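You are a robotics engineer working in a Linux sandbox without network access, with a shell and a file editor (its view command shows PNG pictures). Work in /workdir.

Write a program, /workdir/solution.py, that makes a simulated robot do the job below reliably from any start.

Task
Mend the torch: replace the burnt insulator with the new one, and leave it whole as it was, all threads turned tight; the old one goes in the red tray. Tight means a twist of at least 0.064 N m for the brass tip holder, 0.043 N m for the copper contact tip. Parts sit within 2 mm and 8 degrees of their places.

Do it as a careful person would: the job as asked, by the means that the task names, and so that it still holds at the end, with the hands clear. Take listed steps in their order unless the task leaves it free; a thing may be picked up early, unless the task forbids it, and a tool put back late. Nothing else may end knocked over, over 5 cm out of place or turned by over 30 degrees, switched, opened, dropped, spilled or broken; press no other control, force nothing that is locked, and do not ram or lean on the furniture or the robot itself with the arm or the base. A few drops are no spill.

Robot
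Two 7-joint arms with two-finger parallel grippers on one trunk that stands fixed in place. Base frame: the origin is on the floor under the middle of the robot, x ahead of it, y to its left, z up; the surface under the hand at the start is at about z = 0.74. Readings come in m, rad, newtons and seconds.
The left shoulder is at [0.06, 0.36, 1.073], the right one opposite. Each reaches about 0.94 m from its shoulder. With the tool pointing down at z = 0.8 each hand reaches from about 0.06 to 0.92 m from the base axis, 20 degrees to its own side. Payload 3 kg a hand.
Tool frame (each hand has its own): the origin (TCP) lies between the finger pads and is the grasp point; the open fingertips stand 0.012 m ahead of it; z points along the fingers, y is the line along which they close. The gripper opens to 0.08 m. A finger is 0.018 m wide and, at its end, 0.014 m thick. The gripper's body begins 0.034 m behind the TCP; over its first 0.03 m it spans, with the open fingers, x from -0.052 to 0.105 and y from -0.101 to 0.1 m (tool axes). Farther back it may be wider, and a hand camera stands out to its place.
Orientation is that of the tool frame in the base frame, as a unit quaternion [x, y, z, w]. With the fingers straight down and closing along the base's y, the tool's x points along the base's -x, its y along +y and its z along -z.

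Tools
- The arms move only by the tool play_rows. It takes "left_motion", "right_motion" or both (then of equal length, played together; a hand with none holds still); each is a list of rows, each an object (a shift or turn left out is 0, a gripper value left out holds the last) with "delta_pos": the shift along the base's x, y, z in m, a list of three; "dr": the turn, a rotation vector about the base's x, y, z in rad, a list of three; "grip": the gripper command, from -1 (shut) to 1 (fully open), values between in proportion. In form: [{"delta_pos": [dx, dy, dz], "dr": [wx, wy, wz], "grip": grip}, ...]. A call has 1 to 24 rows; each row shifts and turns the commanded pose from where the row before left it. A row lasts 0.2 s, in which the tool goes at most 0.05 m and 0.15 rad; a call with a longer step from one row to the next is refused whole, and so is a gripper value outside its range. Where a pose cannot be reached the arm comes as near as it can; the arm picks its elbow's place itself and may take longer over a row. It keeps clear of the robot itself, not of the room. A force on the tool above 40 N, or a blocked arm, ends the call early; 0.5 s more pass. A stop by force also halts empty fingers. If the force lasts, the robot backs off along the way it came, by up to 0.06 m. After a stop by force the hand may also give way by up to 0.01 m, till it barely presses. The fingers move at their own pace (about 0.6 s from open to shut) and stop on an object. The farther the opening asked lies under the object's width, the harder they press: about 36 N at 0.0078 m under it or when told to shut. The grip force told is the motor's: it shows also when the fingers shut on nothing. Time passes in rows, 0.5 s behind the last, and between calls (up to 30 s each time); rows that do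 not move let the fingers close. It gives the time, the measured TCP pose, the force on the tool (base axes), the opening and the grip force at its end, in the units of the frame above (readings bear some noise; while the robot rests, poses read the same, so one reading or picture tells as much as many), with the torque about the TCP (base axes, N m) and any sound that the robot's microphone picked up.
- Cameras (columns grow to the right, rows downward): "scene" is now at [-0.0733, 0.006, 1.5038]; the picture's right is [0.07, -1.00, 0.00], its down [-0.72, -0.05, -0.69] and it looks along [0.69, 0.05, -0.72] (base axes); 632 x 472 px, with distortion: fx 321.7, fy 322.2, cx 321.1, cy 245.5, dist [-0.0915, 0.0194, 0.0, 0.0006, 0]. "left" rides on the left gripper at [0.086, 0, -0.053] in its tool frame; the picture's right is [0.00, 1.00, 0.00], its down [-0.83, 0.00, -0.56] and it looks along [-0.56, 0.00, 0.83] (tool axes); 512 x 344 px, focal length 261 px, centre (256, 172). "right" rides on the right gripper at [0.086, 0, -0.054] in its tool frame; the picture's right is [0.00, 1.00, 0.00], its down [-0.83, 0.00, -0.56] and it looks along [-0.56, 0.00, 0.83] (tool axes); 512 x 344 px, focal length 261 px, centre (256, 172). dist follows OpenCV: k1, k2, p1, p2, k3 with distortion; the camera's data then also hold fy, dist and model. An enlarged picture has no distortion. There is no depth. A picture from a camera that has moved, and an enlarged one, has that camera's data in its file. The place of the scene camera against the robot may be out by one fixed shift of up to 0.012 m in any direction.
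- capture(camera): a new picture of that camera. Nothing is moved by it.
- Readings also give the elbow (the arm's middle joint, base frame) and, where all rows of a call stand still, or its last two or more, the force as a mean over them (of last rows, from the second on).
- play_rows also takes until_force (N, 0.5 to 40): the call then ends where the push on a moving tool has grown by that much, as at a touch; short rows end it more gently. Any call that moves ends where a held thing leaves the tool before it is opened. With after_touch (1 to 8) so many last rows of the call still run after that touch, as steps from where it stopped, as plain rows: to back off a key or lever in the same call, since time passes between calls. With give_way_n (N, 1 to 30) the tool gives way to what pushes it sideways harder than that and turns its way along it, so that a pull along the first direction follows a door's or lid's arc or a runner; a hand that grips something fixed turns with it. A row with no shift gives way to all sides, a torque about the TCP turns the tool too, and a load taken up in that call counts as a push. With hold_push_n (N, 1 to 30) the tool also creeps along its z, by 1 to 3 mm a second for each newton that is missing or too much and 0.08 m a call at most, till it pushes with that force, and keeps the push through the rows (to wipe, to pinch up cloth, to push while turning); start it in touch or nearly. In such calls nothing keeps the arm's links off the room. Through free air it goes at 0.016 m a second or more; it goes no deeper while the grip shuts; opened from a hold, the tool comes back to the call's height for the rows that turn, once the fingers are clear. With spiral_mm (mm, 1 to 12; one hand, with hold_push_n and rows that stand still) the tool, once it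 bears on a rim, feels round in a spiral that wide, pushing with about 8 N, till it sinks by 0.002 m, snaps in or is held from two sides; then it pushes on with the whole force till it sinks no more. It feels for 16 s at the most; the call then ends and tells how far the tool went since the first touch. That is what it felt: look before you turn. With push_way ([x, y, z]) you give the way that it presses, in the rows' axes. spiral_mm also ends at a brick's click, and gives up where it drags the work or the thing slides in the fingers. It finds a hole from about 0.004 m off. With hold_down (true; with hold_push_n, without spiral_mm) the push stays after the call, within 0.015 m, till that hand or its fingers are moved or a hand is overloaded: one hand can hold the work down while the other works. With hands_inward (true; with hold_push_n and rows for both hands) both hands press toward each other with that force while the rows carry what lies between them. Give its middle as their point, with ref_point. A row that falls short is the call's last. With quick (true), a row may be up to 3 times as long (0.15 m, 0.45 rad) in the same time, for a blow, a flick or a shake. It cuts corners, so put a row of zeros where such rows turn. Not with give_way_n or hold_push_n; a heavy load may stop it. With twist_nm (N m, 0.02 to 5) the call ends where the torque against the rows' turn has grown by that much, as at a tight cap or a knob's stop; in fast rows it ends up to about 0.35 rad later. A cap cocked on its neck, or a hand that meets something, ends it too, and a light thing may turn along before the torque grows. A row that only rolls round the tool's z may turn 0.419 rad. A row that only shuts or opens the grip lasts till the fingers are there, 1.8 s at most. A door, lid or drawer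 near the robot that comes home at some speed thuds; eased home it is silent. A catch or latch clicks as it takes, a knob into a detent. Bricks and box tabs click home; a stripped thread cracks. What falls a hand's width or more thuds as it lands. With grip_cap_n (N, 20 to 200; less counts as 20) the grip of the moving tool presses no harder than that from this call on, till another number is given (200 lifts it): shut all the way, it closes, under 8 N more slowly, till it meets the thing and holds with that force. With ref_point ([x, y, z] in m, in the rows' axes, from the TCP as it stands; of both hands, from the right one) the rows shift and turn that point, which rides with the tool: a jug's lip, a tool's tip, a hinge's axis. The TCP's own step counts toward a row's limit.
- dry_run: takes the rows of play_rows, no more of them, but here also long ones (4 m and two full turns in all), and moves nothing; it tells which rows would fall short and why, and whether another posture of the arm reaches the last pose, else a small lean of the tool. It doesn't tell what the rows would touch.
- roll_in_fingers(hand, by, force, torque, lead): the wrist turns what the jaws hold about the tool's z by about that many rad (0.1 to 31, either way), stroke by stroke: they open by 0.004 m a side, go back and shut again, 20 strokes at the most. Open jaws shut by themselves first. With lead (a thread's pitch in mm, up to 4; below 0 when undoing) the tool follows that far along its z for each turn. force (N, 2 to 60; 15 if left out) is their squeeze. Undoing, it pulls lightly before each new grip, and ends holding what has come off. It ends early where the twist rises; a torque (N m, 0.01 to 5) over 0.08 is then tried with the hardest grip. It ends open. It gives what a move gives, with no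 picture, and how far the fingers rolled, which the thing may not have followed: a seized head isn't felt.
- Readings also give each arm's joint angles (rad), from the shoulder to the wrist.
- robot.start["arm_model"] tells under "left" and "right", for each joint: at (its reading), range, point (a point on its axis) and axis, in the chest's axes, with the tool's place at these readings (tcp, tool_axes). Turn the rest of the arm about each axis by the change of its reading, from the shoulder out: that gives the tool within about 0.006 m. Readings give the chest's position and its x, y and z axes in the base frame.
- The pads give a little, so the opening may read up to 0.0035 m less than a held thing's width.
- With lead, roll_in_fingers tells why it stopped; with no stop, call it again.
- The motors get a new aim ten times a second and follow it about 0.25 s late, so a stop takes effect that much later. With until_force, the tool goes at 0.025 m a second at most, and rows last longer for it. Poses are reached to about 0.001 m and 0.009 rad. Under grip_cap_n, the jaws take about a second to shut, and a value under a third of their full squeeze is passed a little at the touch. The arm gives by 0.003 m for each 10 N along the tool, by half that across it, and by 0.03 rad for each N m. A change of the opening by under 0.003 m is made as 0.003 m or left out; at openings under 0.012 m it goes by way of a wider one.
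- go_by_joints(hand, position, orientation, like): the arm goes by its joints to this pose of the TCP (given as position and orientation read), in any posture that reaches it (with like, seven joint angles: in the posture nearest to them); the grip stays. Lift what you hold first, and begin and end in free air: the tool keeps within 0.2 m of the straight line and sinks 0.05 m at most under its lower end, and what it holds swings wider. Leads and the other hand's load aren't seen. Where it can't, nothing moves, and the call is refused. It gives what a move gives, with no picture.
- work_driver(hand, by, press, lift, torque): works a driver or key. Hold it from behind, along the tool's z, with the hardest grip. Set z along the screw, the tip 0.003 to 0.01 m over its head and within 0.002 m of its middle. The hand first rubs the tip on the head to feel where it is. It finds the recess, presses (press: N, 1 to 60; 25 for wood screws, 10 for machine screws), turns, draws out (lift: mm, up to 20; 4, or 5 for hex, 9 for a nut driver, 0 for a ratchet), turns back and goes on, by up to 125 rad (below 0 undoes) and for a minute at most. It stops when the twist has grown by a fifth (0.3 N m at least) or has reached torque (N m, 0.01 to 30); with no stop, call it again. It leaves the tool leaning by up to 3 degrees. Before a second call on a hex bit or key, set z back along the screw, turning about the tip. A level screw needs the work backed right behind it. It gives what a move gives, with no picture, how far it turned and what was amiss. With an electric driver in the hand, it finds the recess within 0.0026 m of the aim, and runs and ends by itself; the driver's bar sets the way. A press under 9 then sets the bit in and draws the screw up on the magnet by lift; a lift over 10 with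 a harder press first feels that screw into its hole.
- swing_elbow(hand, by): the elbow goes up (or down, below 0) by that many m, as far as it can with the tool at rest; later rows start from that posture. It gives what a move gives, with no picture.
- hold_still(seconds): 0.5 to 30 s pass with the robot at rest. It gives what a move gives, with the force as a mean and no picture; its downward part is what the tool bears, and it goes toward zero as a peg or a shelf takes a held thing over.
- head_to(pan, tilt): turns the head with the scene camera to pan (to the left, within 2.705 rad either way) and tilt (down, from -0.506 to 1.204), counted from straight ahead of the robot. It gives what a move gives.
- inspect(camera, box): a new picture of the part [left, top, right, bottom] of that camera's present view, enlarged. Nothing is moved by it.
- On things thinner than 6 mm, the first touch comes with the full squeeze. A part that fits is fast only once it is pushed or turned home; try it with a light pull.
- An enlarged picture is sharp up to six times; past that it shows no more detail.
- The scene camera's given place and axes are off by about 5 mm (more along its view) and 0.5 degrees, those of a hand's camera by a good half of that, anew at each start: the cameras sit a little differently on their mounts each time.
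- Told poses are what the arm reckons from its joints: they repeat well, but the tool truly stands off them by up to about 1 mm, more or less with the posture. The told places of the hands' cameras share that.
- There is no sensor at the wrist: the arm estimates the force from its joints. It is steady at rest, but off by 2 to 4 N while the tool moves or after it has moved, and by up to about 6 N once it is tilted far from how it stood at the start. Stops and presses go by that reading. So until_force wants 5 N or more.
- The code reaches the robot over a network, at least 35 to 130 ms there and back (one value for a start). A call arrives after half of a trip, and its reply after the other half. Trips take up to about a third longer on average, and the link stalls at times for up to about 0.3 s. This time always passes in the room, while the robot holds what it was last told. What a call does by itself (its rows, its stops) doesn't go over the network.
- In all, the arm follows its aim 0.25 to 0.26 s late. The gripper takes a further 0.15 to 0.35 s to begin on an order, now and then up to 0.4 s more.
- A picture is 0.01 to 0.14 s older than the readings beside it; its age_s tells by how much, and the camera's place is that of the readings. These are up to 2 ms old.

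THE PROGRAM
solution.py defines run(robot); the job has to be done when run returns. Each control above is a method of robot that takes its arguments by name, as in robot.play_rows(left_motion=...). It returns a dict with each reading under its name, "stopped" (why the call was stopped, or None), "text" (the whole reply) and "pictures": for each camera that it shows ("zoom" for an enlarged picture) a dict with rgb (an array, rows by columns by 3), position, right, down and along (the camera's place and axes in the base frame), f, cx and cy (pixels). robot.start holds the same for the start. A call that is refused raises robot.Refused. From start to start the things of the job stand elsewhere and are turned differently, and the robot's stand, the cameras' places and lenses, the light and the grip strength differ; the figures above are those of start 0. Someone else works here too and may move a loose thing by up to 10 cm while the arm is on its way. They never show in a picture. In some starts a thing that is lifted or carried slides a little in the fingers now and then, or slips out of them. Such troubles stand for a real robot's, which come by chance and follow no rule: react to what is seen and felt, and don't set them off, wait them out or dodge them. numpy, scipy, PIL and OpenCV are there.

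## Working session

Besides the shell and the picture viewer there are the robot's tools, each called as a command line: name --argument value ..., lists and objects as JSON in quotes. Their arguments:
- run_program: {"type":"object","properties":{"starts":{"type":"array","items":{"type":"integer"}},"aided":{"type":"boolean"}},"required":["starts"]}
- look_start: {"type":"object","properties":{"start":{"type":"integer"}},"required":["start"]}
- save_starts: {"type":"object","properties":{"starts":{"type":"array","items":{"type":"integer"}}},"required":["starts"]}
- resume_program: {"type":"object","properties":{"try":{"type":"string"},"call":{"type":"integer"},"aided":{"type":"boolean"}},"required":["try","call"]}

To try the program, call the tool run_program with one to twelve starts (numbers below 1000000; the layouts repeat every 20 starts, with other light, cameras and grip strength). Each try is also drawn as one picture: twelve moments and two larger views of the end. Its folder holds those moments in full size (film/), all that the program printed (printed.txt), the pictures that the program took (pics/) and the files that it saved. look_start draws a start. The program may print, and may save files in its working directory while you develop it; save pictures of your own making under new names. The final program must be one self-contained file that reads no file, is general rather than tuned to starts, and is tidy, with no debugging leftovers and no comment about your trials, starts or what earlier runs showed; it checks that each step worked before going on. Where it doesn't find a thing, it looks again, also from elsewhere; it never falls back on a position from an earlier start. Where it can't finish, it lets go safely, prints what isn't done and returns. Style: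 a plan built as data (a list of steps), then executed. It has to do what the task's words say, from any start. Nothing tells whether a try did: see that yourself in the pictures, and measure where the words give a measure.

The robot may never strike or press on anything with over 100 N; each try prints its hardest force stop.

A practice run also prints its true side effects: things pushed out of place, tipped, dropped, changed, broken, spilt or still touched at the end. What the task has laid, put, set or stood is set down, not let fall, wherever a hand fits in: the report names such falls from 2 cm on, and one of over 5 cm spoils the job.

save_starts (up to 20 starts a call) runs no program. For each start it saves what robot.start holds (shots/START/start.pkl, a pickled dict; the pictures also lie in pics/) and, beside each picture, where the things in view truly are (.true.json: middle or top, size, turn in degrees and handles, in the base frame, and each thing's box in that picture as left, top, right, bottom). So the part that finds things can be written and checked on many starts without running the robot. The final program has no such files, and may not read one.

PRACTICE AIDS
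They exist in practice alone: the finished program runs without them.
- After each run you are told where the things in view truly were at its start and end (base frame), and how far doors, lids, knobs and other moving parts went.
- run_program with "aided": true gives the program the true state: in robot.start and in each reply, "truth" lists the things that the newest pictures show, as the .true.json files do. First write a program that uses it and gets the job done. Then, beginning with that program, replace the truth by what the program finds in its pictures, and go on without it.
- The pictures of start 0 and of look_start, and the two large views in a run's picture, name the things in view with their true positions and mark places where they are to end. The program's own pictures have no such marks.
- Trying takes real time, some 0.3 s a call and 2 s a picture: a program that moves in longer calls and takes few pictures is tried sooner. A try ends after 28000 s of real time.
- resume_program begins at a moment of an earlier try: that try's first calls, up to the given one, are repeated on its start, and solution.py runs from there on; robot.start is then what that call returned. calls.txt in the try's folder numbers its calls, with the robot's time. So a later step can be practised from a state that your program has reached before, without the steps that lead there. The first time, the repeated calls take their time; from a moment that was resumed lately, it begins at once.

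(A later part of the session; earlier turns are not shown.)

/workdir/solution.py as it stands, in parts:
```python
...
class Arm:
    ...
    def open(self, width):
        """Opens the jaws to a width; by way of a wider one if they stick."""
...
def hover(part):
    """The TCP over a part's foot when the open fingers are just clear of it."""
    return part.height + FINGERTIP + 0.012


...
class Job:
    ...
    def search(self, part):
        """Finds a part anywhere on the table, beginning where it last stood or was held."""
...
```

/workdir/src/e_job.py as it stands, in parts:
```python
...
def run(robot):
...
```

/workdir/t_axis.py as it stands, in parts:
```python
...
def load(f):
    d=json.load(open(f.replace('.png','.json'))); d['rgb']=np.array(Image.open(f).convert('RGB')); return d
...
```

run_program --starts '[2031,2032,2033,2034,2035,2036,2037,2038,2039,2040,2041,2042]' --aided false

```text
start 2031: the program ran to its end; ended at 1121 s after 779 calls; force stops 0; side effects: none; picture: runs/069_start2031/film.png
truly, at the start (base frame, m): new insulator middle [0.517, 0.097, 0.746], turned -1.0 degrees; copper contact tip middle [0.55, 0.02, 0.927], turned -90.0 degrees; silver nozzle middle [0.55, 0.02, 0.897], turned -90.0 degrees; mig scrap top [0.602, -0.144, 0.744], turned -114.0 degrees; grooved yellow roller middle [0.593, 0.33, 0.746], turned -90.0 degrees; grooved yellow roller middle [0.525, 0.33, 0.746], turned -90.0 degrees; grooved blue roller middle [0.593, 0.4, 0.746], turned -90.0 degrees; plain black roller middle [0.525, 0.4, 0.746], turned -90.0 degrees; red axle cap middle [0.661, 0.4, 0.746], turned -90.0 degrees; plain black roller middle [0.593, 0.47, 0.746], turned -90.0 degrees; grooved blue roller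 middle [0.525, 0.47, 0.746], turned -90.0 degrees; red axle cap middle [0.661, 0.47, 0.746], turned -90.0 degrees; red tray middle [0.602, -0.144, 0.752], turned -114.0 degrees
truly, at the end (base frame, m): silver nozzle middle [0.55, 0.02, 0.897], turned 40.0 degrees; burnt insulator middle [0.607, -0.144, 0.75], turned -60.0 degrees; mig scrap top [0.602, -0.144, 0.744], turned -114.0 degrees; grooved blue roller middle [0.525, 0.47, 0.746], turned -90.0 degrees; plain black roller middle [0.525, 0.4, 0.746], turned -90.0 degrees
Trying again: the silver nozzle has left the left hand.
Trying again: the silver nozzle has left the left hand.
Trying again: the silver nozzle has left the left hand.
The torch is mended.

start 2032: the program ran to its end; ended at 946 s after 673 calls; force stops 0; side effects: none; picture: runs/069_start2032/film.png
truly, at the start (base frame, m): new insulator middle [0.43, 0.219, 0.746], turned -123.0 degrees; copper contact tip middle [0.6, 0.07, 0.927], turned -90.0 degrees; silver nozzle middle [0.6, 0.07, 0.897], turned -90.0 degrees; mig scrap top [0.619, -0.098, 0.744], turned -123.0 degrees; red tray middle [0.619, -0.098, 0.752], turned -123.0 degrees
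truly, at the end (base frame, m): silver nozzle middle [0.6, 0.07, 0.897], turned -90.0 degrees; burnt insulator middle [0.625, -0.098, 0.75], turned -60.0 degrees; mig scrap top [0.619, -0.098, 0.744], turned -123.0 degrees
The torch is mended.

start 2033: the program ran to its end; ended at 1037 s after 716 calls; force stops 0; side effects: none; picture: runs/069_start2033/film.png
truly, at the start (base frame, m): new insulator middle [0.495, 0.042, 0.746], turned 81.0 degrees; copper contact tip middle [0.55, -0.08, 0.927], turned -90.0 degrees; silver nozzle middle [0.55, -0.08, 0.897], turned -90.0 degrees; mig scrap top [0.413, -0.093, 0.744], turned -153.0 degrees; grooved yellow roller middle [0.525, 0.23, 0.746], turned -90.0 degrees; grooved yellow roller middle [0.593, 0.23, 0.746], turned -90.0 degrees; plain black roller middle [0.525, 0.3, 0.746], turned -90.0 degrees; grooved blue roller middle [0.593, 0.3, 0.746], turned -90.0 degrees; red axle cap middle [0.661, 0.3, 0.746], turned -90.0 degrees; grooved blue roller middle [0.525, 0.37, 0.746], turned -90.0 degrees; plain black roller middle [0.593, 0.37, 0.746], turned -90.0 degrees; red axle cap middle [0.661, 0.37, 0.746], turned -90.0 degrees
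truly, at the end (base frame, m): silver nozzle middle [0.55, -0.08, 0.897], turned -90.0 degrees; burnt insulator middle [0.419, -0.094, 0.75], turned -88.0 degrees; mig scrap top [0.413, -0.093, 0.744], turned -153.0 degrees; grooved blue roller middle [0.525, 0.37, 0.746], turned -90.0 degrees
Trying again: the brass tip holder has slid in the fingers.
Trying again: the brass tip holder is no longer where it stood.
The torch is mended.

start 2034: the program ran to its end; ended at 1013 s after 708 calls; force stops 0; side effects: none; picture: runs/069_start2034/film.png
truly, at the start (base frame, m): new insulator middle [0.608, 0.154, 0.746], turned 102.0 degrees; silver nozzle middle [0.65, 0.07, 0.897], turned -90.0 degrees; mig scrap top [0.583, -0.066, 0.744], turned -166.0 degrees
truly, at the end (base frame, m): copper contact tip middle [0.65, 0.07, 0.927], turned -90.0 degrees; silver nozzle middle [0.65, 0.07, 0.897], turned -90.0 degrees; burnt insulator middle [0.588, -0.065, 0.75], turned -87.0 degrees; mig scrap top [0.583, -0.066, 0.744], turned -166.0 degrees
The torch is mended.

start 2035: the program ran to its end; ended at 1001 s after 693 calls; force stops 0; side effects: none; picture: runs/069_start2035/film.png
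truly, at the start (base frame, m): new insulator middle [0.414, 0.125, 0.746], turned 38.0 degrees; copper contact tip middle [0.55, 0.02, 0.927], turned -90.0 degrees; silver nozzle middle [0.55, 0.02, 0.897], turned -90.0 degrees; mig scrap top [0.629, -0.187, 0.744], turned -97.0 degrees; grooved yellow roller middle [0.525, 0.33, 0.746], turned -90.0 degrees
truly, at the end (base frame, m): silver nozzle middle [0.55, 0.02, 0.897], turned -90.0 degrees; burnt insulator middle [0.635, -0.187, 0.75], turned -30.0 degrees; mig scrap top [0.629, -0.187, 0.744], turned -97.0 degrees; grooved blue roller middle [0.525, 0.47, 0.746], turned -90.0 degrees; plain black roller middle [0.525, 0.4, 0.746], turned -90.0 degrees; long plain rib middle [0.602, -0.49, 0.77], turned -90.0 degrees
The torch is mended.

start 2036: the program ran to its end; ended at 1136 s after 820 calls; force stops 0; side effects: none; picture: runs/069_start2036/film.png
truly, at the start (base frame, m): new insulator middle [0.698, 0.151, 0.746], turned -170.0 degrees; copper contact tip middle [0.6, 0.07, 0.927], turned -90.0 degrees; silver nozzle middle [0.6, 0.07, 0.897], turned -90.0 degrees; mig scrap top [0.673, -0.099, 0.744], turned 33.0 degrees; grooved yellow roller middle [0.575, 0.38, 0.746], turned -90.0 degrees; grooved yellow roller middle [0.643, 0.38, 0.746], turned -90.0 degrees
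truly, at the end (base frame, m): silver nozzle middle [0.601, 0.07, 0.897], turned -91.0 degrees; burnt insulator middle [0.678, -0.101, 0.75], turned -91.0 degrees; mig scrap top [0.673, -0.099, 0.744], turned 33.0 degrees
The torch is mended.

start 2037: the program ran to its end; ended at 1034 s after 743 calls; force stops 0; side effects: none; picture: runs/069_start2037/film.png
truly, at the start (base frame, m): new insulator middle [0.534, 0.051, 0.746], turned -142.0 degrees; copper contact tip middle [0.55, -0.03, 0.927], turned -90.0 degrees; silver nozzle middle [0.55, -0.03, 0.897], turned -90.0 degrees; mig scrap top [0.44, -0.107, 0.744], turned -1.0 degrees; grooved yellow roller middle [0.525, 0.28, 0.746], turned -90.0 degrees; grooved yellow roller middle [0.593, 0.28, 0.746], turned -90.0 degrees; plain black roller middle [0.525, 0.35, 0.746], turned -90.0 degrees
truly, at the end (base frame, m): silver nozzle middle [0.55, -0.03, 0.897], turned -90.0 degrees; burnt insulator middle [0.444, -0.108, 0.75], turned -90.0 degrees; mig scrap top [0.44, -0.106, 0.744], turned -1.0 degrees; grooved blue roller middle [0.525, 0.42, 0.746], turned -90.0 degrees
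Trying again: the blue spacer ring has slid in the fingers.
Trying again: the copper contact tip has slid in the fingers.
The torch is mended.

start 2038: the program ran to its end; ended at 983 s after 673 calls; force stops 0; side effects: none; picture: runs/069_start2038/film.png
truly, at the start (base frame, m): new insulator middle [0.668, 0.011, 0.746], turned 119.0 degrees; copper contact tip middle [0.55, 0.12, 0.927], turned -90.0 degrees; silver nozzle middle [0.55, 0.12, 0.897], turned -90.0 degrees; mig scrap top [0.425, -0.003, 0.744], turned -48.0 degrees; grooved yellow roller middle [0.525, 0.43, 0.746], turned -90.0 degrees; grooved yellow roller middle [0.593, 0.43, 0.746], turned -90.0 degrees; plain black roller middle [0.525, 0.5, 0.746], turned -90.0 degrees
truly, at the end (base frame, m): copper contact tip middle [0.55, 0.12, 0.927], turned 148.0 degrees; silver nozzle middle [0.55, 0.12, 0.897], turned -90.0 degrees; burnt insulator middle [0.431, -0.001, 0.75], turned -105.0 degrees; mig scrap top [0.425, -0.003, 0.744], turned -48.0 degrees; plain black roller middle [0.525, 0.5, 0.746], turned -90.0 degrees; grooved yellow roller middle [0.525, 0.43, 0.746], turned -90.0 degrees; grooved blue roller middle [0.525, 0.57, 0.746], turned -90.0 degrees
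The torch is mended.

start 2039: the program ran to its end; ended at 1086 s after 761 calls; force stops 0; side effects: none; picture: runs/069_start2039/film.png
truly, at the start (base frame, m): new insulator middle [0.562, -0.035, 0.746], turned -152.0 degrees; silver nozzle middle [0.65, -0.03, 0.897], turned -90.0 degrees; mig scrap top [0.634, -0.159, 0.744], turned -75.0 degrees; grooved yellow roller middle [0.625, 0.28, 0.746], turned -90.0 degrees; long plain rib middle [0.702, -0.54, 0.77], turned -90.0 degrees; plain black roller middle [0.625, 0.35, 0.746], turned -90.0 degrees; grooved yellow roller middle [0.693, 0.28, 0.746], turned -90.0 degrees; long holed plate middle [0.754, -0.54, 0.77], turned -90.0 degrees; red tray middle [0.634, -0.159, 0.752], turned -75.0 degrees
truly, at the end (base frame, m): silver nozzle middle [0.65, -0.03, 0.897], turned -90.0 degrees; burnt insulator middle [0.638, -0.158, 0.75], turned -135.0 degrees; mig scrap top [0.634, -0.159, 0.744], turned -75.0 degrees
Trying again: the white gas diffuser has left the left hand.
Trying again: the new insulator is no longer where it stood.
Trying again: the blue spacer ring has slid in the fingers.
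Trying again: the blue spacer ring has left the left hand.
Trying again: the left arm does not reach [0.512 0.004 0.815].
The torch is mended.

start 2040: the program ran to its end; ended at 920 s after 664 calls; force stops 0; side effects: none; picture: runs/069_start2040/film.png
truly, at the start (base frame, m): new insulator middle [0.547, 0.158, 0.746], turned 47.0 degrees; copper contact tip middle [0.55, 0.02, 0.927], turned -90.0 degrees; silver nozzle middle [0.55, 0.02, 0.897], turned -90.0 degrees; mig scrap top [0.537, -0.125, 0.744], turned 152.0 degrees; grooved yellow roller middle [0.525, 0.33, 0.746], turned -90.0 degrees; grooved yellow roller middle [0.593, 0.33, 0.746], turned -90.0 degrees; plain black roller middle [0.525, 0.4, 0.746], turned -90.0 degrees; red tray middle [0.537, -0.125, 0.752], turned 152.0 degrees; grooved blue roller middle [0.593, 0.4, 0.746], turned -90.0 degrees
truly, at the end (base frame, m): silver nozzle middle [0.55, 0.02, 0.898], turned -90.0 degrees; burnt insulator middle [0.542, -0.124, 0.75], turned -93.0 degrees; mig scrap top [0.537, -0.125, 0.744], turned 152.0 degrees; grooved blue roller middle [0.525, 0.47, 0.746], turned -90.0 degrees; plain black roller middle [0.525, 0.4, 0.746], turned -90.0 degrees; long plain rib middle [0.602, -0.49, 0.77], turned -90.0 degrees
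The torch is mended.

start 2041: the program ran to its end; ended at 1147 s after 822 calls; force stops 0; side effects: none; picture: runs/069_start2041/film.png
truly, at the start (base frame, m): new insulator middle [0.671, 0.208, 0.746], turned 147.0 degrees; copper contact tip middle [0.6, 0.12, 0.927], turned -90.0 degrees; silver nozzle middle [0.6, 0.12, 0.897], turned -90.0 degrees; mig scrap top [0.555, 0.051, 0.744], turned -154.0 degrees; grooved yellow roller middle [0.575, 0.43, 0.746], turned -90.0 degrees; plain black roller middle [0.575, 0.5, 0.746], turned -90.0 degrees; grooved yellow roller middle [0.643, 0.43, 0.746], turned -90.0 degrees
truly, at the end (base frame, m): copper contact tip middle [0.6, 0.12, 0.927], turned -90.0 degrees; silver nozzle middle [0.6, 0.12, 0.897], turned -89.0 degrees; burnt insulator middle [0.559, 0.053, 0.75], turned -45.0 degrees; mig scrap top [0.555, 0.051, 0.744], turned -154.0 degrees
Trying again: the white gas diffuser is no longer where it stood.
Trying again: the white gas diffuser does not go onto the torch.
The torch is mended.

start 2042: the program ran to its end; ended at 979 s after 677 calls; force stops 1, the hardest at 40 N; side effects: none; picture: runs/069_start2042/film.png
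truly, at the start (base frame, m): new insulator middle [0.554, -0.243, 0.746], turned 84.0 degrees; copper contact tip middle [0.55, -0.08, 0.927], turned -90.0 degrees; silver nozzle middle [0.55, -0.08, 0.897], turned -90.0 degrees; mig scrap top [0.471, -0.059, 0.744], turned 44.0 degrees; grooved yellow roller middle [0.525, 0.23, 0.746], turned -90.0 degrees; grooved yellow roller middle [0.593, 0.23, 0.746], turned -90.0 degrees; long plain rib middle [0.602, -0.59, 0.77], turned -90.0 degrees; long holed plate middle [0.654, -0.59, 0.77], turned -90.0 degrees; plain black roller middle [0.525, 0.3, 0.746], turned -90.0 degrees; grooved blue roller middle [0.593, 0.3, 0.746], turned -90.0 degrees; long holed plate middle [0.706, -0.59, 0.77], turned -90.0 degrees; red axle cap middle [0.661, 0.3, 0.746], turned -90.0 degrees
truly, at the end (base frame, m): copper contact tip middle [0.55, -0.08, 0.927], turned -89.0 degrees; silver nozzle middle [0.55, -0.08, 0.897], turned -90.0 degrees; burnt insulator middle [0.476, -0.059, 0.75], turned -90.0 degrees; mig scrap top [0.471, -0.059, 0.744], turned 44.0 degrees; grooved blue roller middle [0.525, 0.37, 0.746], turned -90.0 degrees; drive gear middle [0.525, 0.61, 0.75], turned -90.0 degrees
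The torch is mended.
```

```bash
cd /workdir && ls runs/069_start2041/pics | tail -22; ls runs/069_start2041/pics | wc -l; cat runs/069_start2041/pics/$(ls runs/069_start2041/pics | grep json | tail -1); cat montage.py | head -30
```

```text
755_zoom.json
755_zoom.png
830_zoom.json
830_zoom.png
832_zoom.json
832_zoom.png
835_left.json
835_left.png
840_zoom.json
840_zoom.png
843_zoom.json
843_zoom.png
847_zoom.json
847_zoom.png
856_zoom.json
856_zoom.png
876_zoom.json
876_zoom.png
879_zoom.json
879_zoom.png
880_left.json
880_left.png
220
{"position": [0.4705, 0.0538, 1.0833], "right": [-0.0029, 1.0, 0.0042], "down": [0.8253, 0.0, 0.5647], "along": [0.5647, 0.0051, -0.8253], "f": 260.8, "cx": 256.0, "cy": 172.0, "age_s": 0.05}import sys
from PIL import Image, ImageDraw
def montage(files, out, cols, crop=None, scale=1.0, labels=None):
    ims=[Image.open(f).convert('RGB') for f in files]
    if crop: ims=[i.crop(crop) for i in ims]
    if scale!=1: ims=[i.resize((int(i.width*scale),int(i.height*scale)),Image.LANCZOS) for i in ims]
    w=max(i.width for i in ims); h=max(i.height for i in ims)
    rows=(len(ims)+cols-1)//cols
    M=Image.new('RGB',(w*cols,h*rows))
    d=ImageDraw.Draw(M)
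    for k,i in enumerate(ims):
        M.paste(i,((k%cols)*w,(k//cols)*h))
        d.text(((k%cols)*w+3,(k//cols)*h+3),labels[k] if labels else files[k][-22:],fill=(255,255,0))
    M.save(out)
if __name__=='__main__':
    montage(sys.argv[4:],sys.argv[1],int(sys.argv[2]),scale=float(sys.argv[3]))
```

```bash
cd /workdir && cat > verify.py <<'E'
"""Last picture of each part in its seat, and a fresh measure of its height, from a run's own pictures."""
import sys, glob, json, re, os, numpy as np
from PIL import Image, ImageDraw
import solution as S
AX = {2031:(.55,.02),2032:(.6,.07),2033:(.55,-.08),2034:(.65,.07),2035:(.55,.02),2036:(.6,.07),2037:(.55,-.03),2038:(.55,.12),2039:(.65,-.03),2040:(.55,.02),2041:(.6,.12),2042:(.55,-.08)}
parts = (S.NEW, S.SPACER, S.HOLDER, S.DIFFUSER, S.TIP, S.NOZZLE)
def pick(d, ax):
    out = {}
    for f in sorted(glob.glob(d + '/pics/*_zoom.json'), key=lambda f: int(os.path.basename(f).split('_')[0])):
        c = json.load(open(f)); im = Image.open(f[:-4] + 'png')
        ray = np.array(c['along']) + np.array(c['right']) * (im.width / 2 - c['cx']) / c['f'] + np.array(c['down']) * (im.height / 2 - c['cy']) / c['f']
        e = np.array(c['position']); t = (np.array(ax) - e[:2]) @ ray[:2] / (ray[:2] @ ray[:2]); p = e + t * ray
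        if np.hypot(*(p[:2] - ax)) > 0.004: continue
        for part in parts:
            if abs(p[2] - (0.74 + part.seat + 0.003 + part.height / 2)) < 0.0035 and e[2] > 0.74 + part.seat + S.hover(part) + 0.045:
                out[part] = f[:-4] + 'png'
    return out
runs = sys.argv[2:]
M = Image.new('RGB', (6 * 256, len(runs) * 172)); D = ImageDraw.Draw(M)
for r, d in enumerate(runs):
    n = int(re.search(r'start(\d+)', d)[1]); got = pick(d, AX[n])
    for k, part in enumerate(parts):
        if part in got:
            M.paste(Image.open(got[part]).convert('RGB').resize((256, 172), Image.LANCZOS), (256 * k, 172 * r))
            D.text((256 * k + 3, 172 * r + 2), f'{n} {part.name.split()[-1]} {os.path.basename(got[part])[:-9]}', fill=(255, 255, 0))
M.save(sys.argv[1])
E
python3 verify.py v_a.png runs/069_start203[1-6]; python3 verify.py v_b.png runs/069_start203[7-9] runs/069_start204[0-2]
```

```text
(no output)
```

View /workdir/v_a.png

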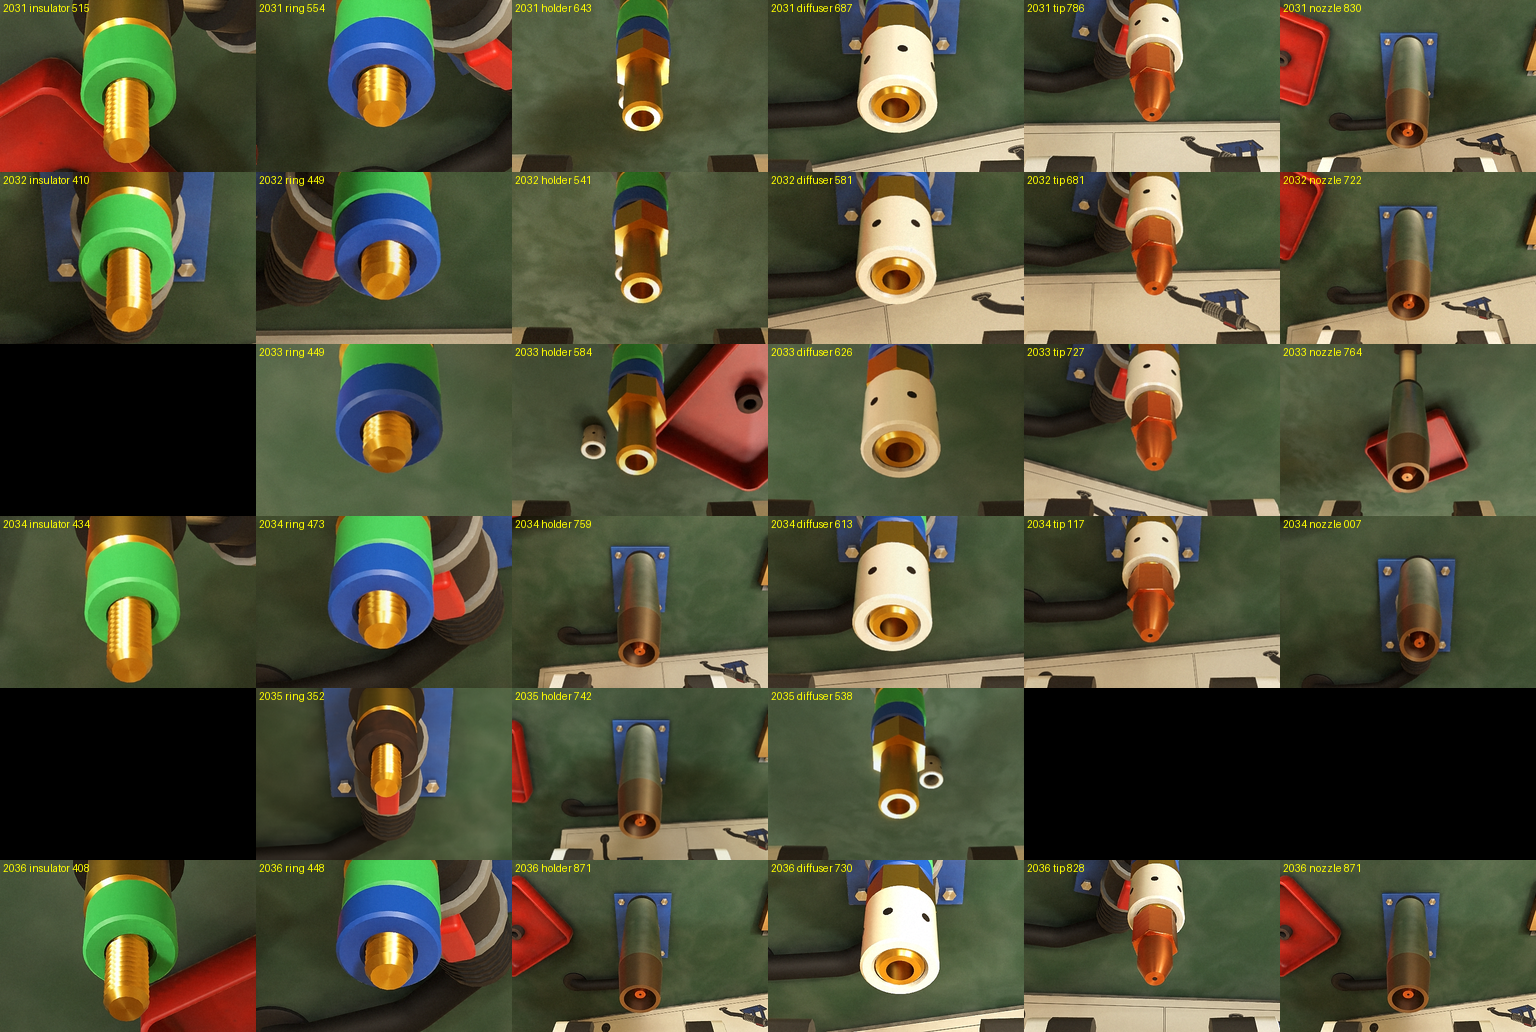

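View /workdir/v_b.png

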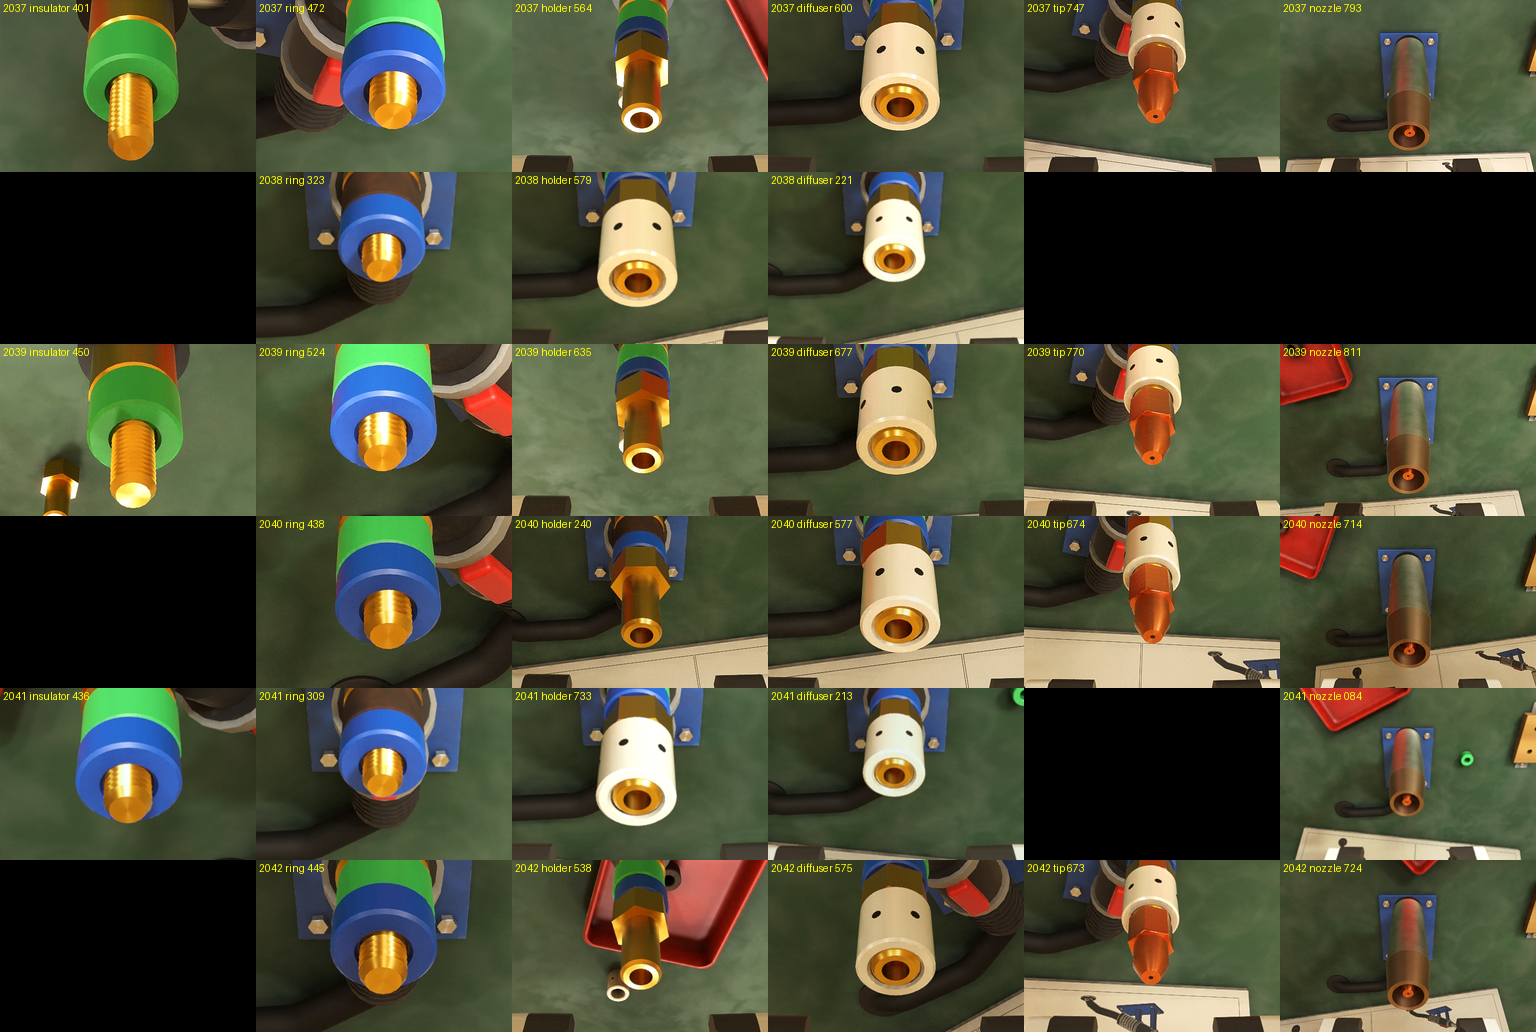

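```bash
cd /workdir && cat > verify2.py <<'E'
"""The last picture of each visit to the torch, for the last visits of a run."""
import sys, glob, json, re, os, numpy as np
from PIL import Image, ImageDraw
AX = {11:(.55,.02),12:(.6,.07),13:(.55,-.08),14:(.65,.07),15:(.55,.02),16:(.6,.07),17:(.55,-.03),18:(.55,.12),19:(.65,-.03),0:(.55,.02),1:(.6,.12),2:(.55,-.08),
      3:(.55,.07),4:(.55,.12),5:(.55,.12),6:(.55,.02),7:(.6,-.08),8:(.55,.02),9:(.55,.12),10:(.6,-.03)}
def visits(d, ax):
    out, on = [], False
    for f in sorted(glob.glob(d + '/pics/*_zoom.json'), key=lambda f: int(os.path.basename(f).split('_')[0])):
        c = json.load(open(f)); im = Image.open(f[:-4] + 'png')
        ray = np.array(c['along']) + np.array(c['right']) * (im.width / 2 - c['cx']) / c['f'] + np.array(c['down']) * (im.height / 2 - c['cy']) / c['f']
        e = np.array(c['position']); t = (np.array(ax) - e[:2]) @ ray[:2] / (ray[:2] @ ray[:2]); p = e + t * ray
        here = np.hypot(*(p[:2] - ax)) < 0.008 and 0.85 < p[2] < 0.96 and np.hypot(*(e[:2] - ax)) < 0.1
        if here and on: out[-1] = f[:-4] + 'png'
        elif here: out.append(f[:-4] + 'png')
        on = here
    return out
runs = sys.argv[2:]; N = 7
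M = Image.new('RGB', (N * 220, len(runs) * 148)); D = ImageDraw.Draw(M)
for r, d in enumerate(runs):
    n = int(re.search(r'start(\d+)', d)[1])
    for k, f in enumerate(visits(d, AX[n % 20])[-N:]):
        M.paste(Image.open(f).convert('RGB').resize((220, 148), Image.LANCZOS), (220 * k, 148 * r))
        D.text((220 * k + 3, 148 * r + 2), f'{n} {os.path.basename(f)[:-9]}', fill=(255, 255, 0))
M.save(sys.argv[1])
E
python3 verify2.py v_c.png runs/069_start{2034,2035,2036,2038,2040,2041}
```

```text
(no output)
```

View /workdir/v_c.png

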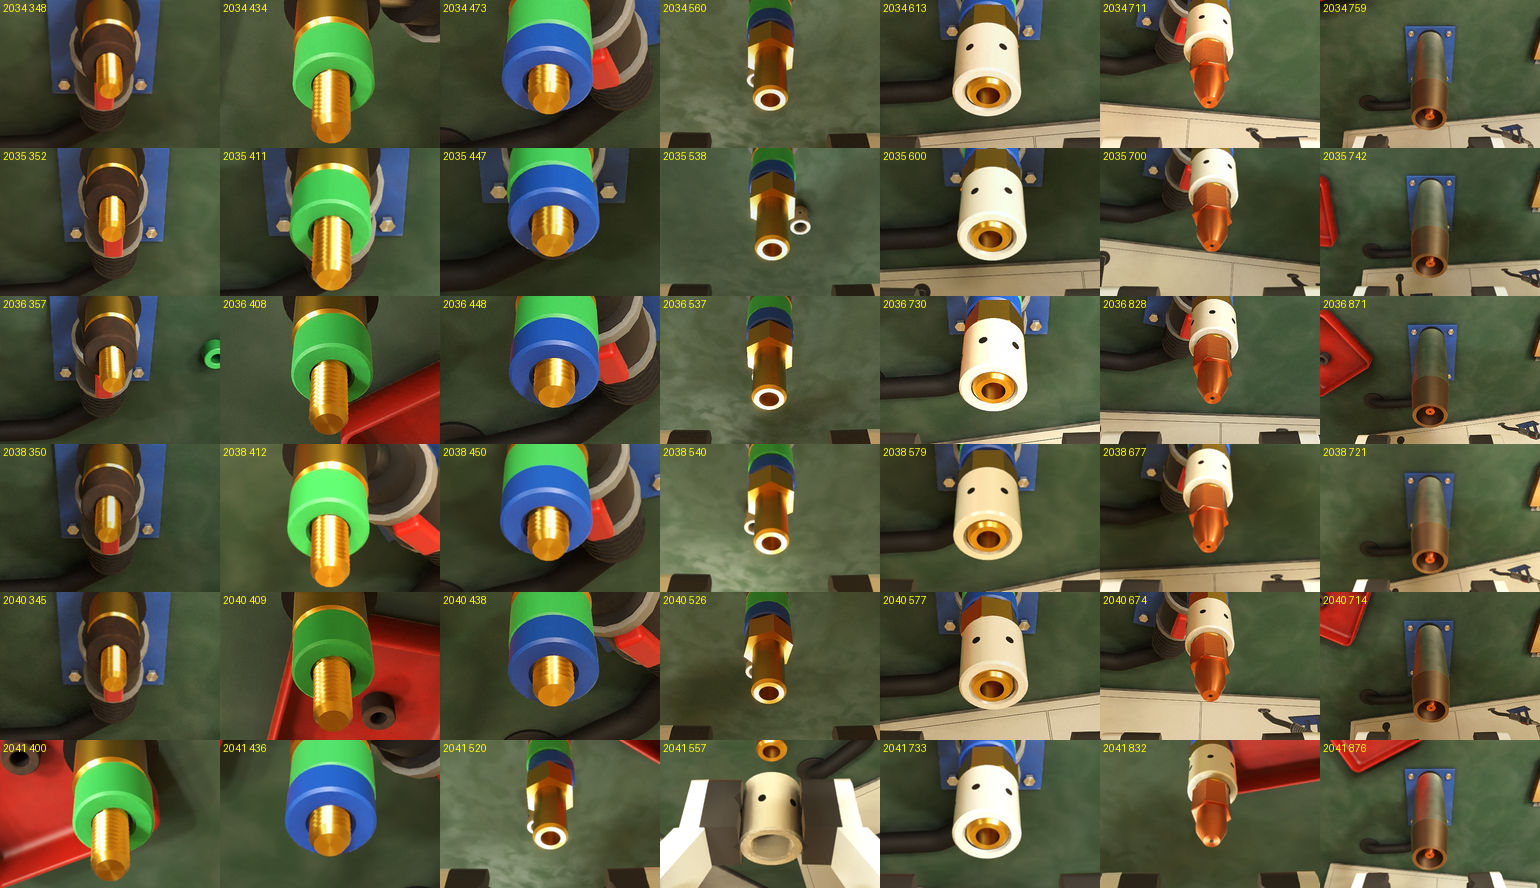

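run_program --starts '[2043,2044,2045,2046,2047,2048,2049,2050]' --aided false

```text
start 2043: the program ran to its end; ended at 932 s after 664 calls; force stops 0; side effects: none; picture: runs/070_start2043/film.png
truly, at the start (base frame, m): new insulator middle [0.56, 0.188, 0.746], turned 93.0 degrees; copper contact tip middle [0.55, 0.07, 0.927], turned -90.0 degrees; silver nozzle middle [0.55, 0.07, 0.897], turned -90.0 degrees; mig scrap top [0.568, -0.104, 0.744], turned 74.0 degrees; red tray middle [0.568, -0.104, 0.752], turned 74.0 degrees
truly, at the end (base frame, m): silver nozzle middle [0.55, 0.07, 0.897], turned -90.0 degrees; burnt insulator middle [0.573, -0.104, 0.75], turned -45.0 degrees; mig scrap top [0.568, -0.104, 0.744], turned 74.0 degrees; plain black roller middle [0.525, 0.45, 0.746], turned -90.0 degrees; grooved blue roller middle [0.525, 0.52, 0.746], turned -90.0 degrees; grooved yellow roller middle [0.525, 0.38, 0.746], turned -90.0 degrees
The torch is mended.

start 2044: the program ran to its end; ended at 1238 s after 871 calls; force stops 0; side effects: none; picture: runs/070_start2044/film.png
truly, at the start (base frame, m): new insulator middle [0.534, 0.049, 0.746], turned 3.0 degrees; copper contact tip middle [0.55, 0.12, 0.927], turned -90.0 degrees; silver nozzle middle [0.55, 0.12, 0.897], turned -90.0 degrees; mig scrap top [0.57, -0.048, 0.744], turned -63.0 degrees; grooved yellow roller middle [0.525, 0.43, 0.746], turned -90.0 degrees; grooved yellow roller middle [0.593, 0.43, 0.746], turned -90.0 degrees
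truly, at the end (base frame, m): silver nozzle middle [0.55, 0.12, 0.898], turned 121.0 degrees; burnt insulator middle [0.576, -0.048, 0.75], turned -120.0 degrees; mig scrap top [0.57, -0.048, 0.744], turned -63.0 degrees; plain black roller middle [0.525, 0.5, 0.746], turned -90.0 degrees; grooved yellow roller middle [0.525, 0.43, 0.746], turned -90.0 degrees; grooved blue roller middle [0.525, 0.57, 0.746], turned -90.0 degrees
Trying again: the silver nozzle has left the left hand.
Trying again: the copper contact tip has slid in the fingers.
Trying again: the copper contact tip has slid in the fingers.
The torch is mended.

start 2045: the program ran to its end; ended at 1101 s after 758 calls; force stops 0; side effects: none; picture: runs/070_start2045/film.png
truly, at the start (base frame, m): new insulator middle [0.662, -0.023, 0.746], turned 152.0 degrees; copper contact tip middle [0.55, 0.12, 0.927], turned -90.0 degrees; silver nozzle middle [0.55, 0.12, 0.897], turned -90.0 degrees; mig scrap top [0.538, -0.028, 0.744], turned -73.0 degrees; red tray middle [0.538, -0.028, 0.752], turned -73.0 degrees; grooved yellow roller middle [0.525, 0.43, 0.746], turned -90.0 degrees; grooved yellow roller middle [0.593, 0.43, 0.746], turned -90.0 degrees
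truly, at the end (base frame, m): copper contact tip middle [0.55, 0.12, 0.927], turned 149.0 degrees; silver nozzle middle [0.55, 0.12, 0.898], turned -90.0 degrees; burnt insulator middle [0.541, -0.027, 0.75], turned -134.0 degrees; mig scrap top [0.538, -0.028, 0.744], turned -73.0 degrees; plain black roller middle [0.525, 0.5, 0.746], turned -90.0 degrees; grooved yellow roller middle [0.525, 0.43, 0.746], turned -90.0 degrees; grooved blue roller middle [0.525, 0.57, 0.746], turned -90.0 degrees
Trying again: the white gas diffuser has slid in the fingers.
The torch is mended.

start 2046: the program ran to its end; ended at 924 s after 668 calls; force stops 0; side effects: none; picture: runs/070_start2046/film.png
truly, at the start (base frame, m): new insulator middle [0.621, 0.109, 0.746], turned -72.0 degrees; copper contact tip middle [0.55, 0.02, 0.927], turned -90.0 degrees; silver nozzle middle [0.55, 0.02, 0.897], turned -90.0 degrees; mig scrap top [0.532, -0.096, 0.744], turned -99.0 degrees; red tray middle [0.532, -0.096, 0.752], turned -99.0 degrees; grooved yellow roller middle [0.593, 0.33, 0.746], turned -90.0 degrees; torch leaflet middle [0.864, -0.057, 0.873], turned -87.0 degrees; red axle cap middle [0.661, 0.4, 0.746], turned -90.0 degrees; grooved yellow roller middle [0.525, 0.33, 0.746], turned -90.0 degrees; grooved blue roller middle [0.593, 0.4, 0.746], turned -90.0 degrees
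truly, at the end (base frame, m): silver nozzle middle [0.55, 0.02, 0.897], turned -90.0 degrees; burnt insulator middle [0.537, -0.095, 0.75], turned -45.0 degrees; mig scrap top [0.532, -0.096, 0.744], turned -99.0 degrees; grooved blue roller middle [0.525, 0.47, 0.746], turned -90.0 degrees; plain black roller middle [0.525, 0.4, 0.746], turned -90.0 degrees
The torch is mended.

start 2047: the program ran to its end; ended at 956 s after 672 calls; force stops 0; side effects: none; picture: runs/070_start2047/film.png
truly, at the start (base frame, m): new insulator middle [0.558, -0.006, 0.746], turned 0.0 degrees; copper contact tip middle [0.6, -0.08, 0.927], turned -90.0 degrees; silver nozzle middle [0.6, -0.08, 0.897], turned -90.0 degrees; mig scrap top [0.678, -0.253, 0.744], turned -90.0 degrees
truly, at the end (base frame, m): silver nozzle middle [0.601, -0.08, 0.897], turned -90.0 degrees; burnt insulator middle [0.683, -0.254, 0.75], turned -156.0 degrees; mig scrap top [0.678, -0.253, 0.744], turned -90.0 degrees
The torch is mended.

start 2048: the program ran to its end; ended at 921 s after 668 calls; force stops 0; side effects: none; picture: runs/070_start2048/film.png
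truly, at the start (base frame, m): new insulator middle [0.499, -0.026, 0.746], turned 130.0 degrees; copper contact tip middle [0.55, 0.02, 0.927], turned -90.0 degrees; silver nozzle middle [0.55, 0.02, 0.897], turned -90.0 degrees; mig scrap top [0.605, -0.151, 0.744], turned -81.0 degrees
truly, at the end (base frame, m): silver nozzle middle [0.55, 0.02, 0.897], turned -90.0 degrees; burnt insulator middle [0.609, -0.15, 0.75], turned -136.0 degrees; mig scrap top [0.605, -0.151, 0.744], turned -81.0 degrees; grooved blue roller middle [0.525, 0.47, 0.746], turned -90.0 degrees; plain black roller middle [0.525, 0.4, 0.746], turned -90.0 degrees
The torch is mended.

start 2049: the program ran to its end; ended at 932 s after 666 calls; force stops 1, the hardest at 40 N; side effects: none; picture: runs/070_start2049/film.png
truly, at the start (base frame, m): new insulator middle [0.675, -0.034, 0.746], turned 74.0 degrees; copper contact tip middle [0.55, 0.12, 0.927], turned -90.0 degrees; silver nozzle middle [0.55, 0.12, 0.897], turned -90.0 degrees; mig scrap top [0.45, 0.043, 0.744], turned 154.0 degrees
truly, at the end (base frame, m): silver nozzle middle [0.55, 0.12, 0.897], turned -90.0 degrees; burnt insulator middle [0.455, 0.044, 0.75], turned -90.0 degrees; mig scrap top [0.45, 0.043, 0.744], turned 154.0 degrees; plain black roller middle [0.525, 0.5, 0.746], turned -90.0 degrees; grooved yellow roller middle [0.525, 0.43, 0.746], turned -90.0 degrees; grooved blue roller middle [0.525, 0.57, 0.746], turned -90.0 degrees
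Trying again: the blue spacer ring is no longer where it stood.
The torch is mended.

start 2050: the program ran to its end; ended at 1269 s after 893 calls; force stops 0; side effects: none; picture: runs/070_start2050/film.png
truly, at the start (base frame, m): new insulator middle [0.53, 0.011, 0.746], turned 7.0 degrees; copper contact tip middle [0.6, -0.03, 0.927], turned -90.0 degrees; silver nozzle middle [0.6, -0.03, 0.897], turned -90.0 degrees; mig scrap top [0.611, -0.224, 0.744], turned 161.0 degrees; red tray middle [0.611, -0.224, 0.752], turned 161.0 degrees
truly, at the end (base frame, m): silver nozzle middle [0.6, -0.03, 0.897], turned -90.0 degrees; burnt insulator middle [0.618, -0.223, 0.75], turned -90.0 degrees; mig scrap top [0.611, -0.224, 0.744], turned 161.0 degrees
Trying again: the white gas diffuser has left the left hand.
Trying again: the white gas diffuser has left the left hand.
Trying again: the white gas diffuser has left the left hand.
The torch is mended.
```

```bash
cd /workdir && python3 verify2.py v_d.png runs/070_start20{43,44,45,46,47,48,49,50}; cmp solution.py runs/070_start2050/solution.py && cmp solution.py runs/069_start2031/solution.py && echo same file; cat runs/069_*/printed.txt runs/070_*/printed.txt | sed -E 's/the (silver nozzle|white gas diffuser|blue spacer ring|new insulator|copper contact tip|brass tip holder|burnt insulator)/PART/' | sort | uniq -c; echo; grep -l "has left" runs/069_*/printed.txt runs/070_*/printed.txt; grep -n -i "start \|trial\|debug\|TODO\|truth\|note(" solution.py | head -20
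```

```text
same file
     20 The torch is mended.
      1 Trying again: PART does not go onto the torch.
      9 Trying again: PART has left the left hand.
      7 Trying again: PART has slid in the fingers.
      4 Trying again: PART is no longer where it stood.
      1 Trying again: the left arm does not reach [0.512 0.004 0.815].

runs/069_start2031/printed.txt
runs/069_start2039/printed.txt
runs/070_start2044/printed.txt
runs/070_start2050/printed.txt
218:    return start + share * (end - start), np.tile(unit(end - start), (count, 1))
529:            self.aim = start + way * ((self.position - start) @ way)
1490:        start = arm.position[2]
1491:        arm.move(at_height(arm.aim, start + 0.003), rest=2)
1510:        start = arm.axis + UP * (part.seat + THREAD_TURNS * part.pitch)
1515:            arm.line_up(start + nudge * 0.7 * MM + UP * 0.003, 0.3 * MM)
```

View /workdir/v_d.png

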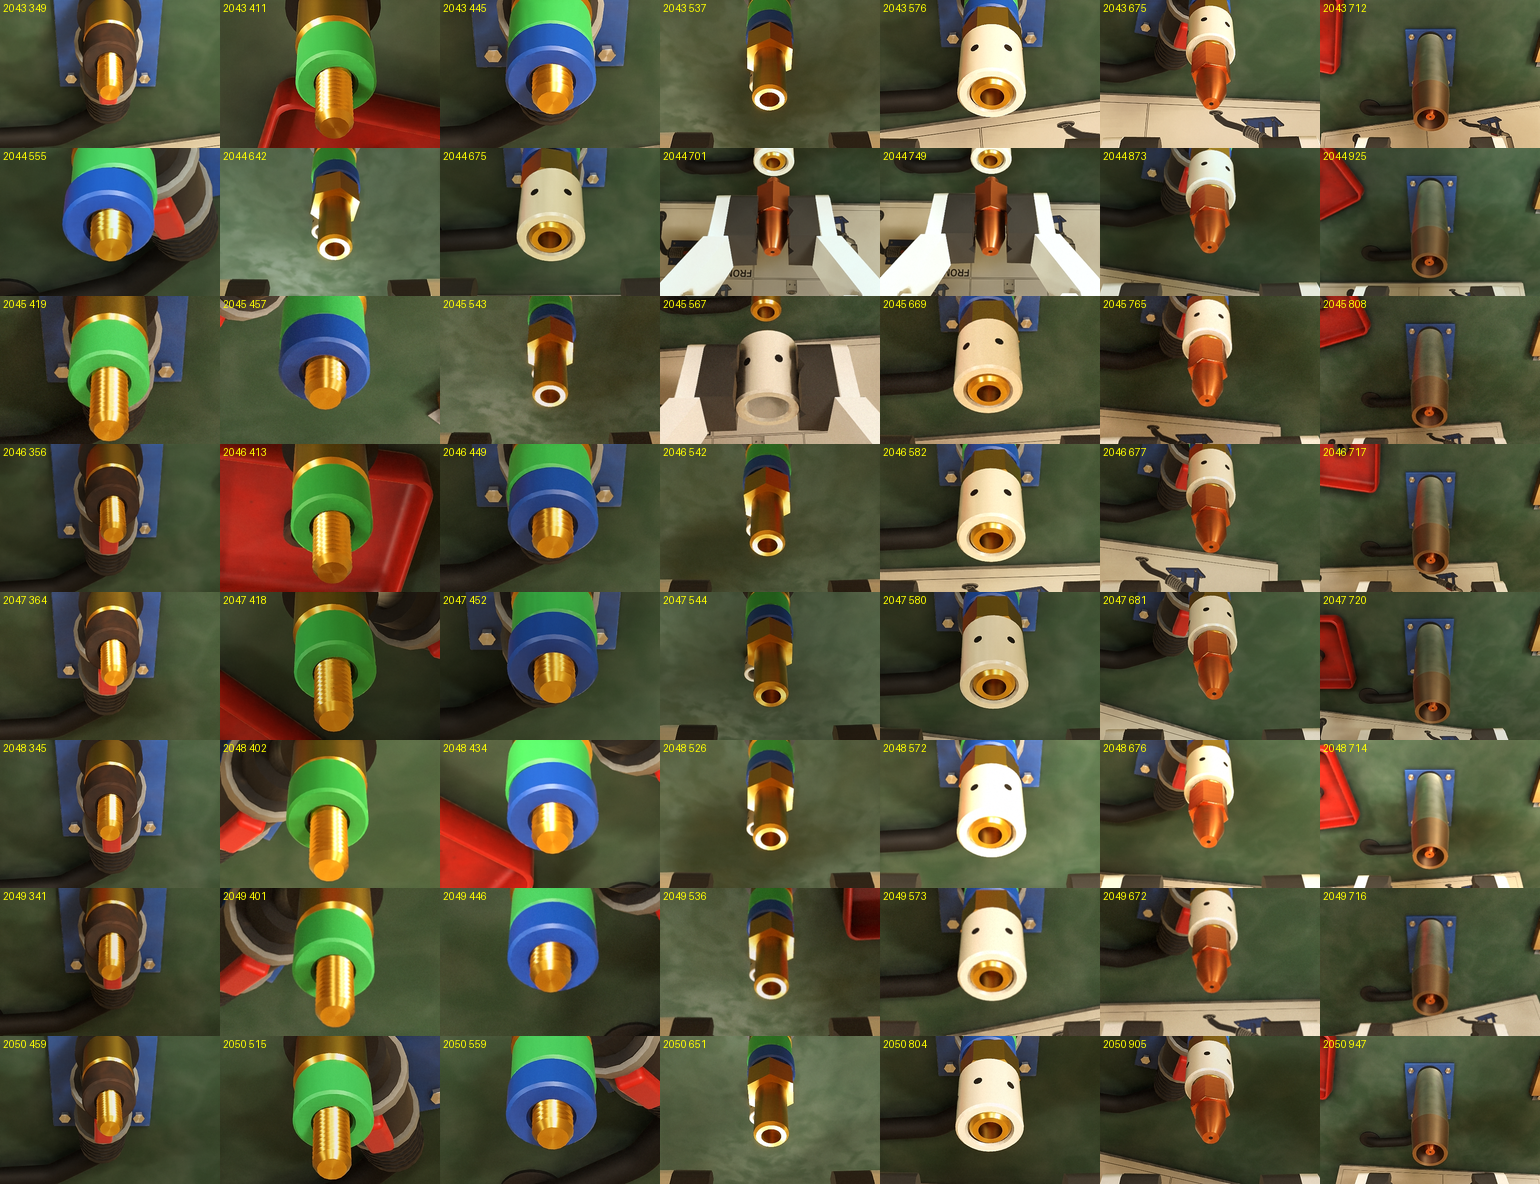

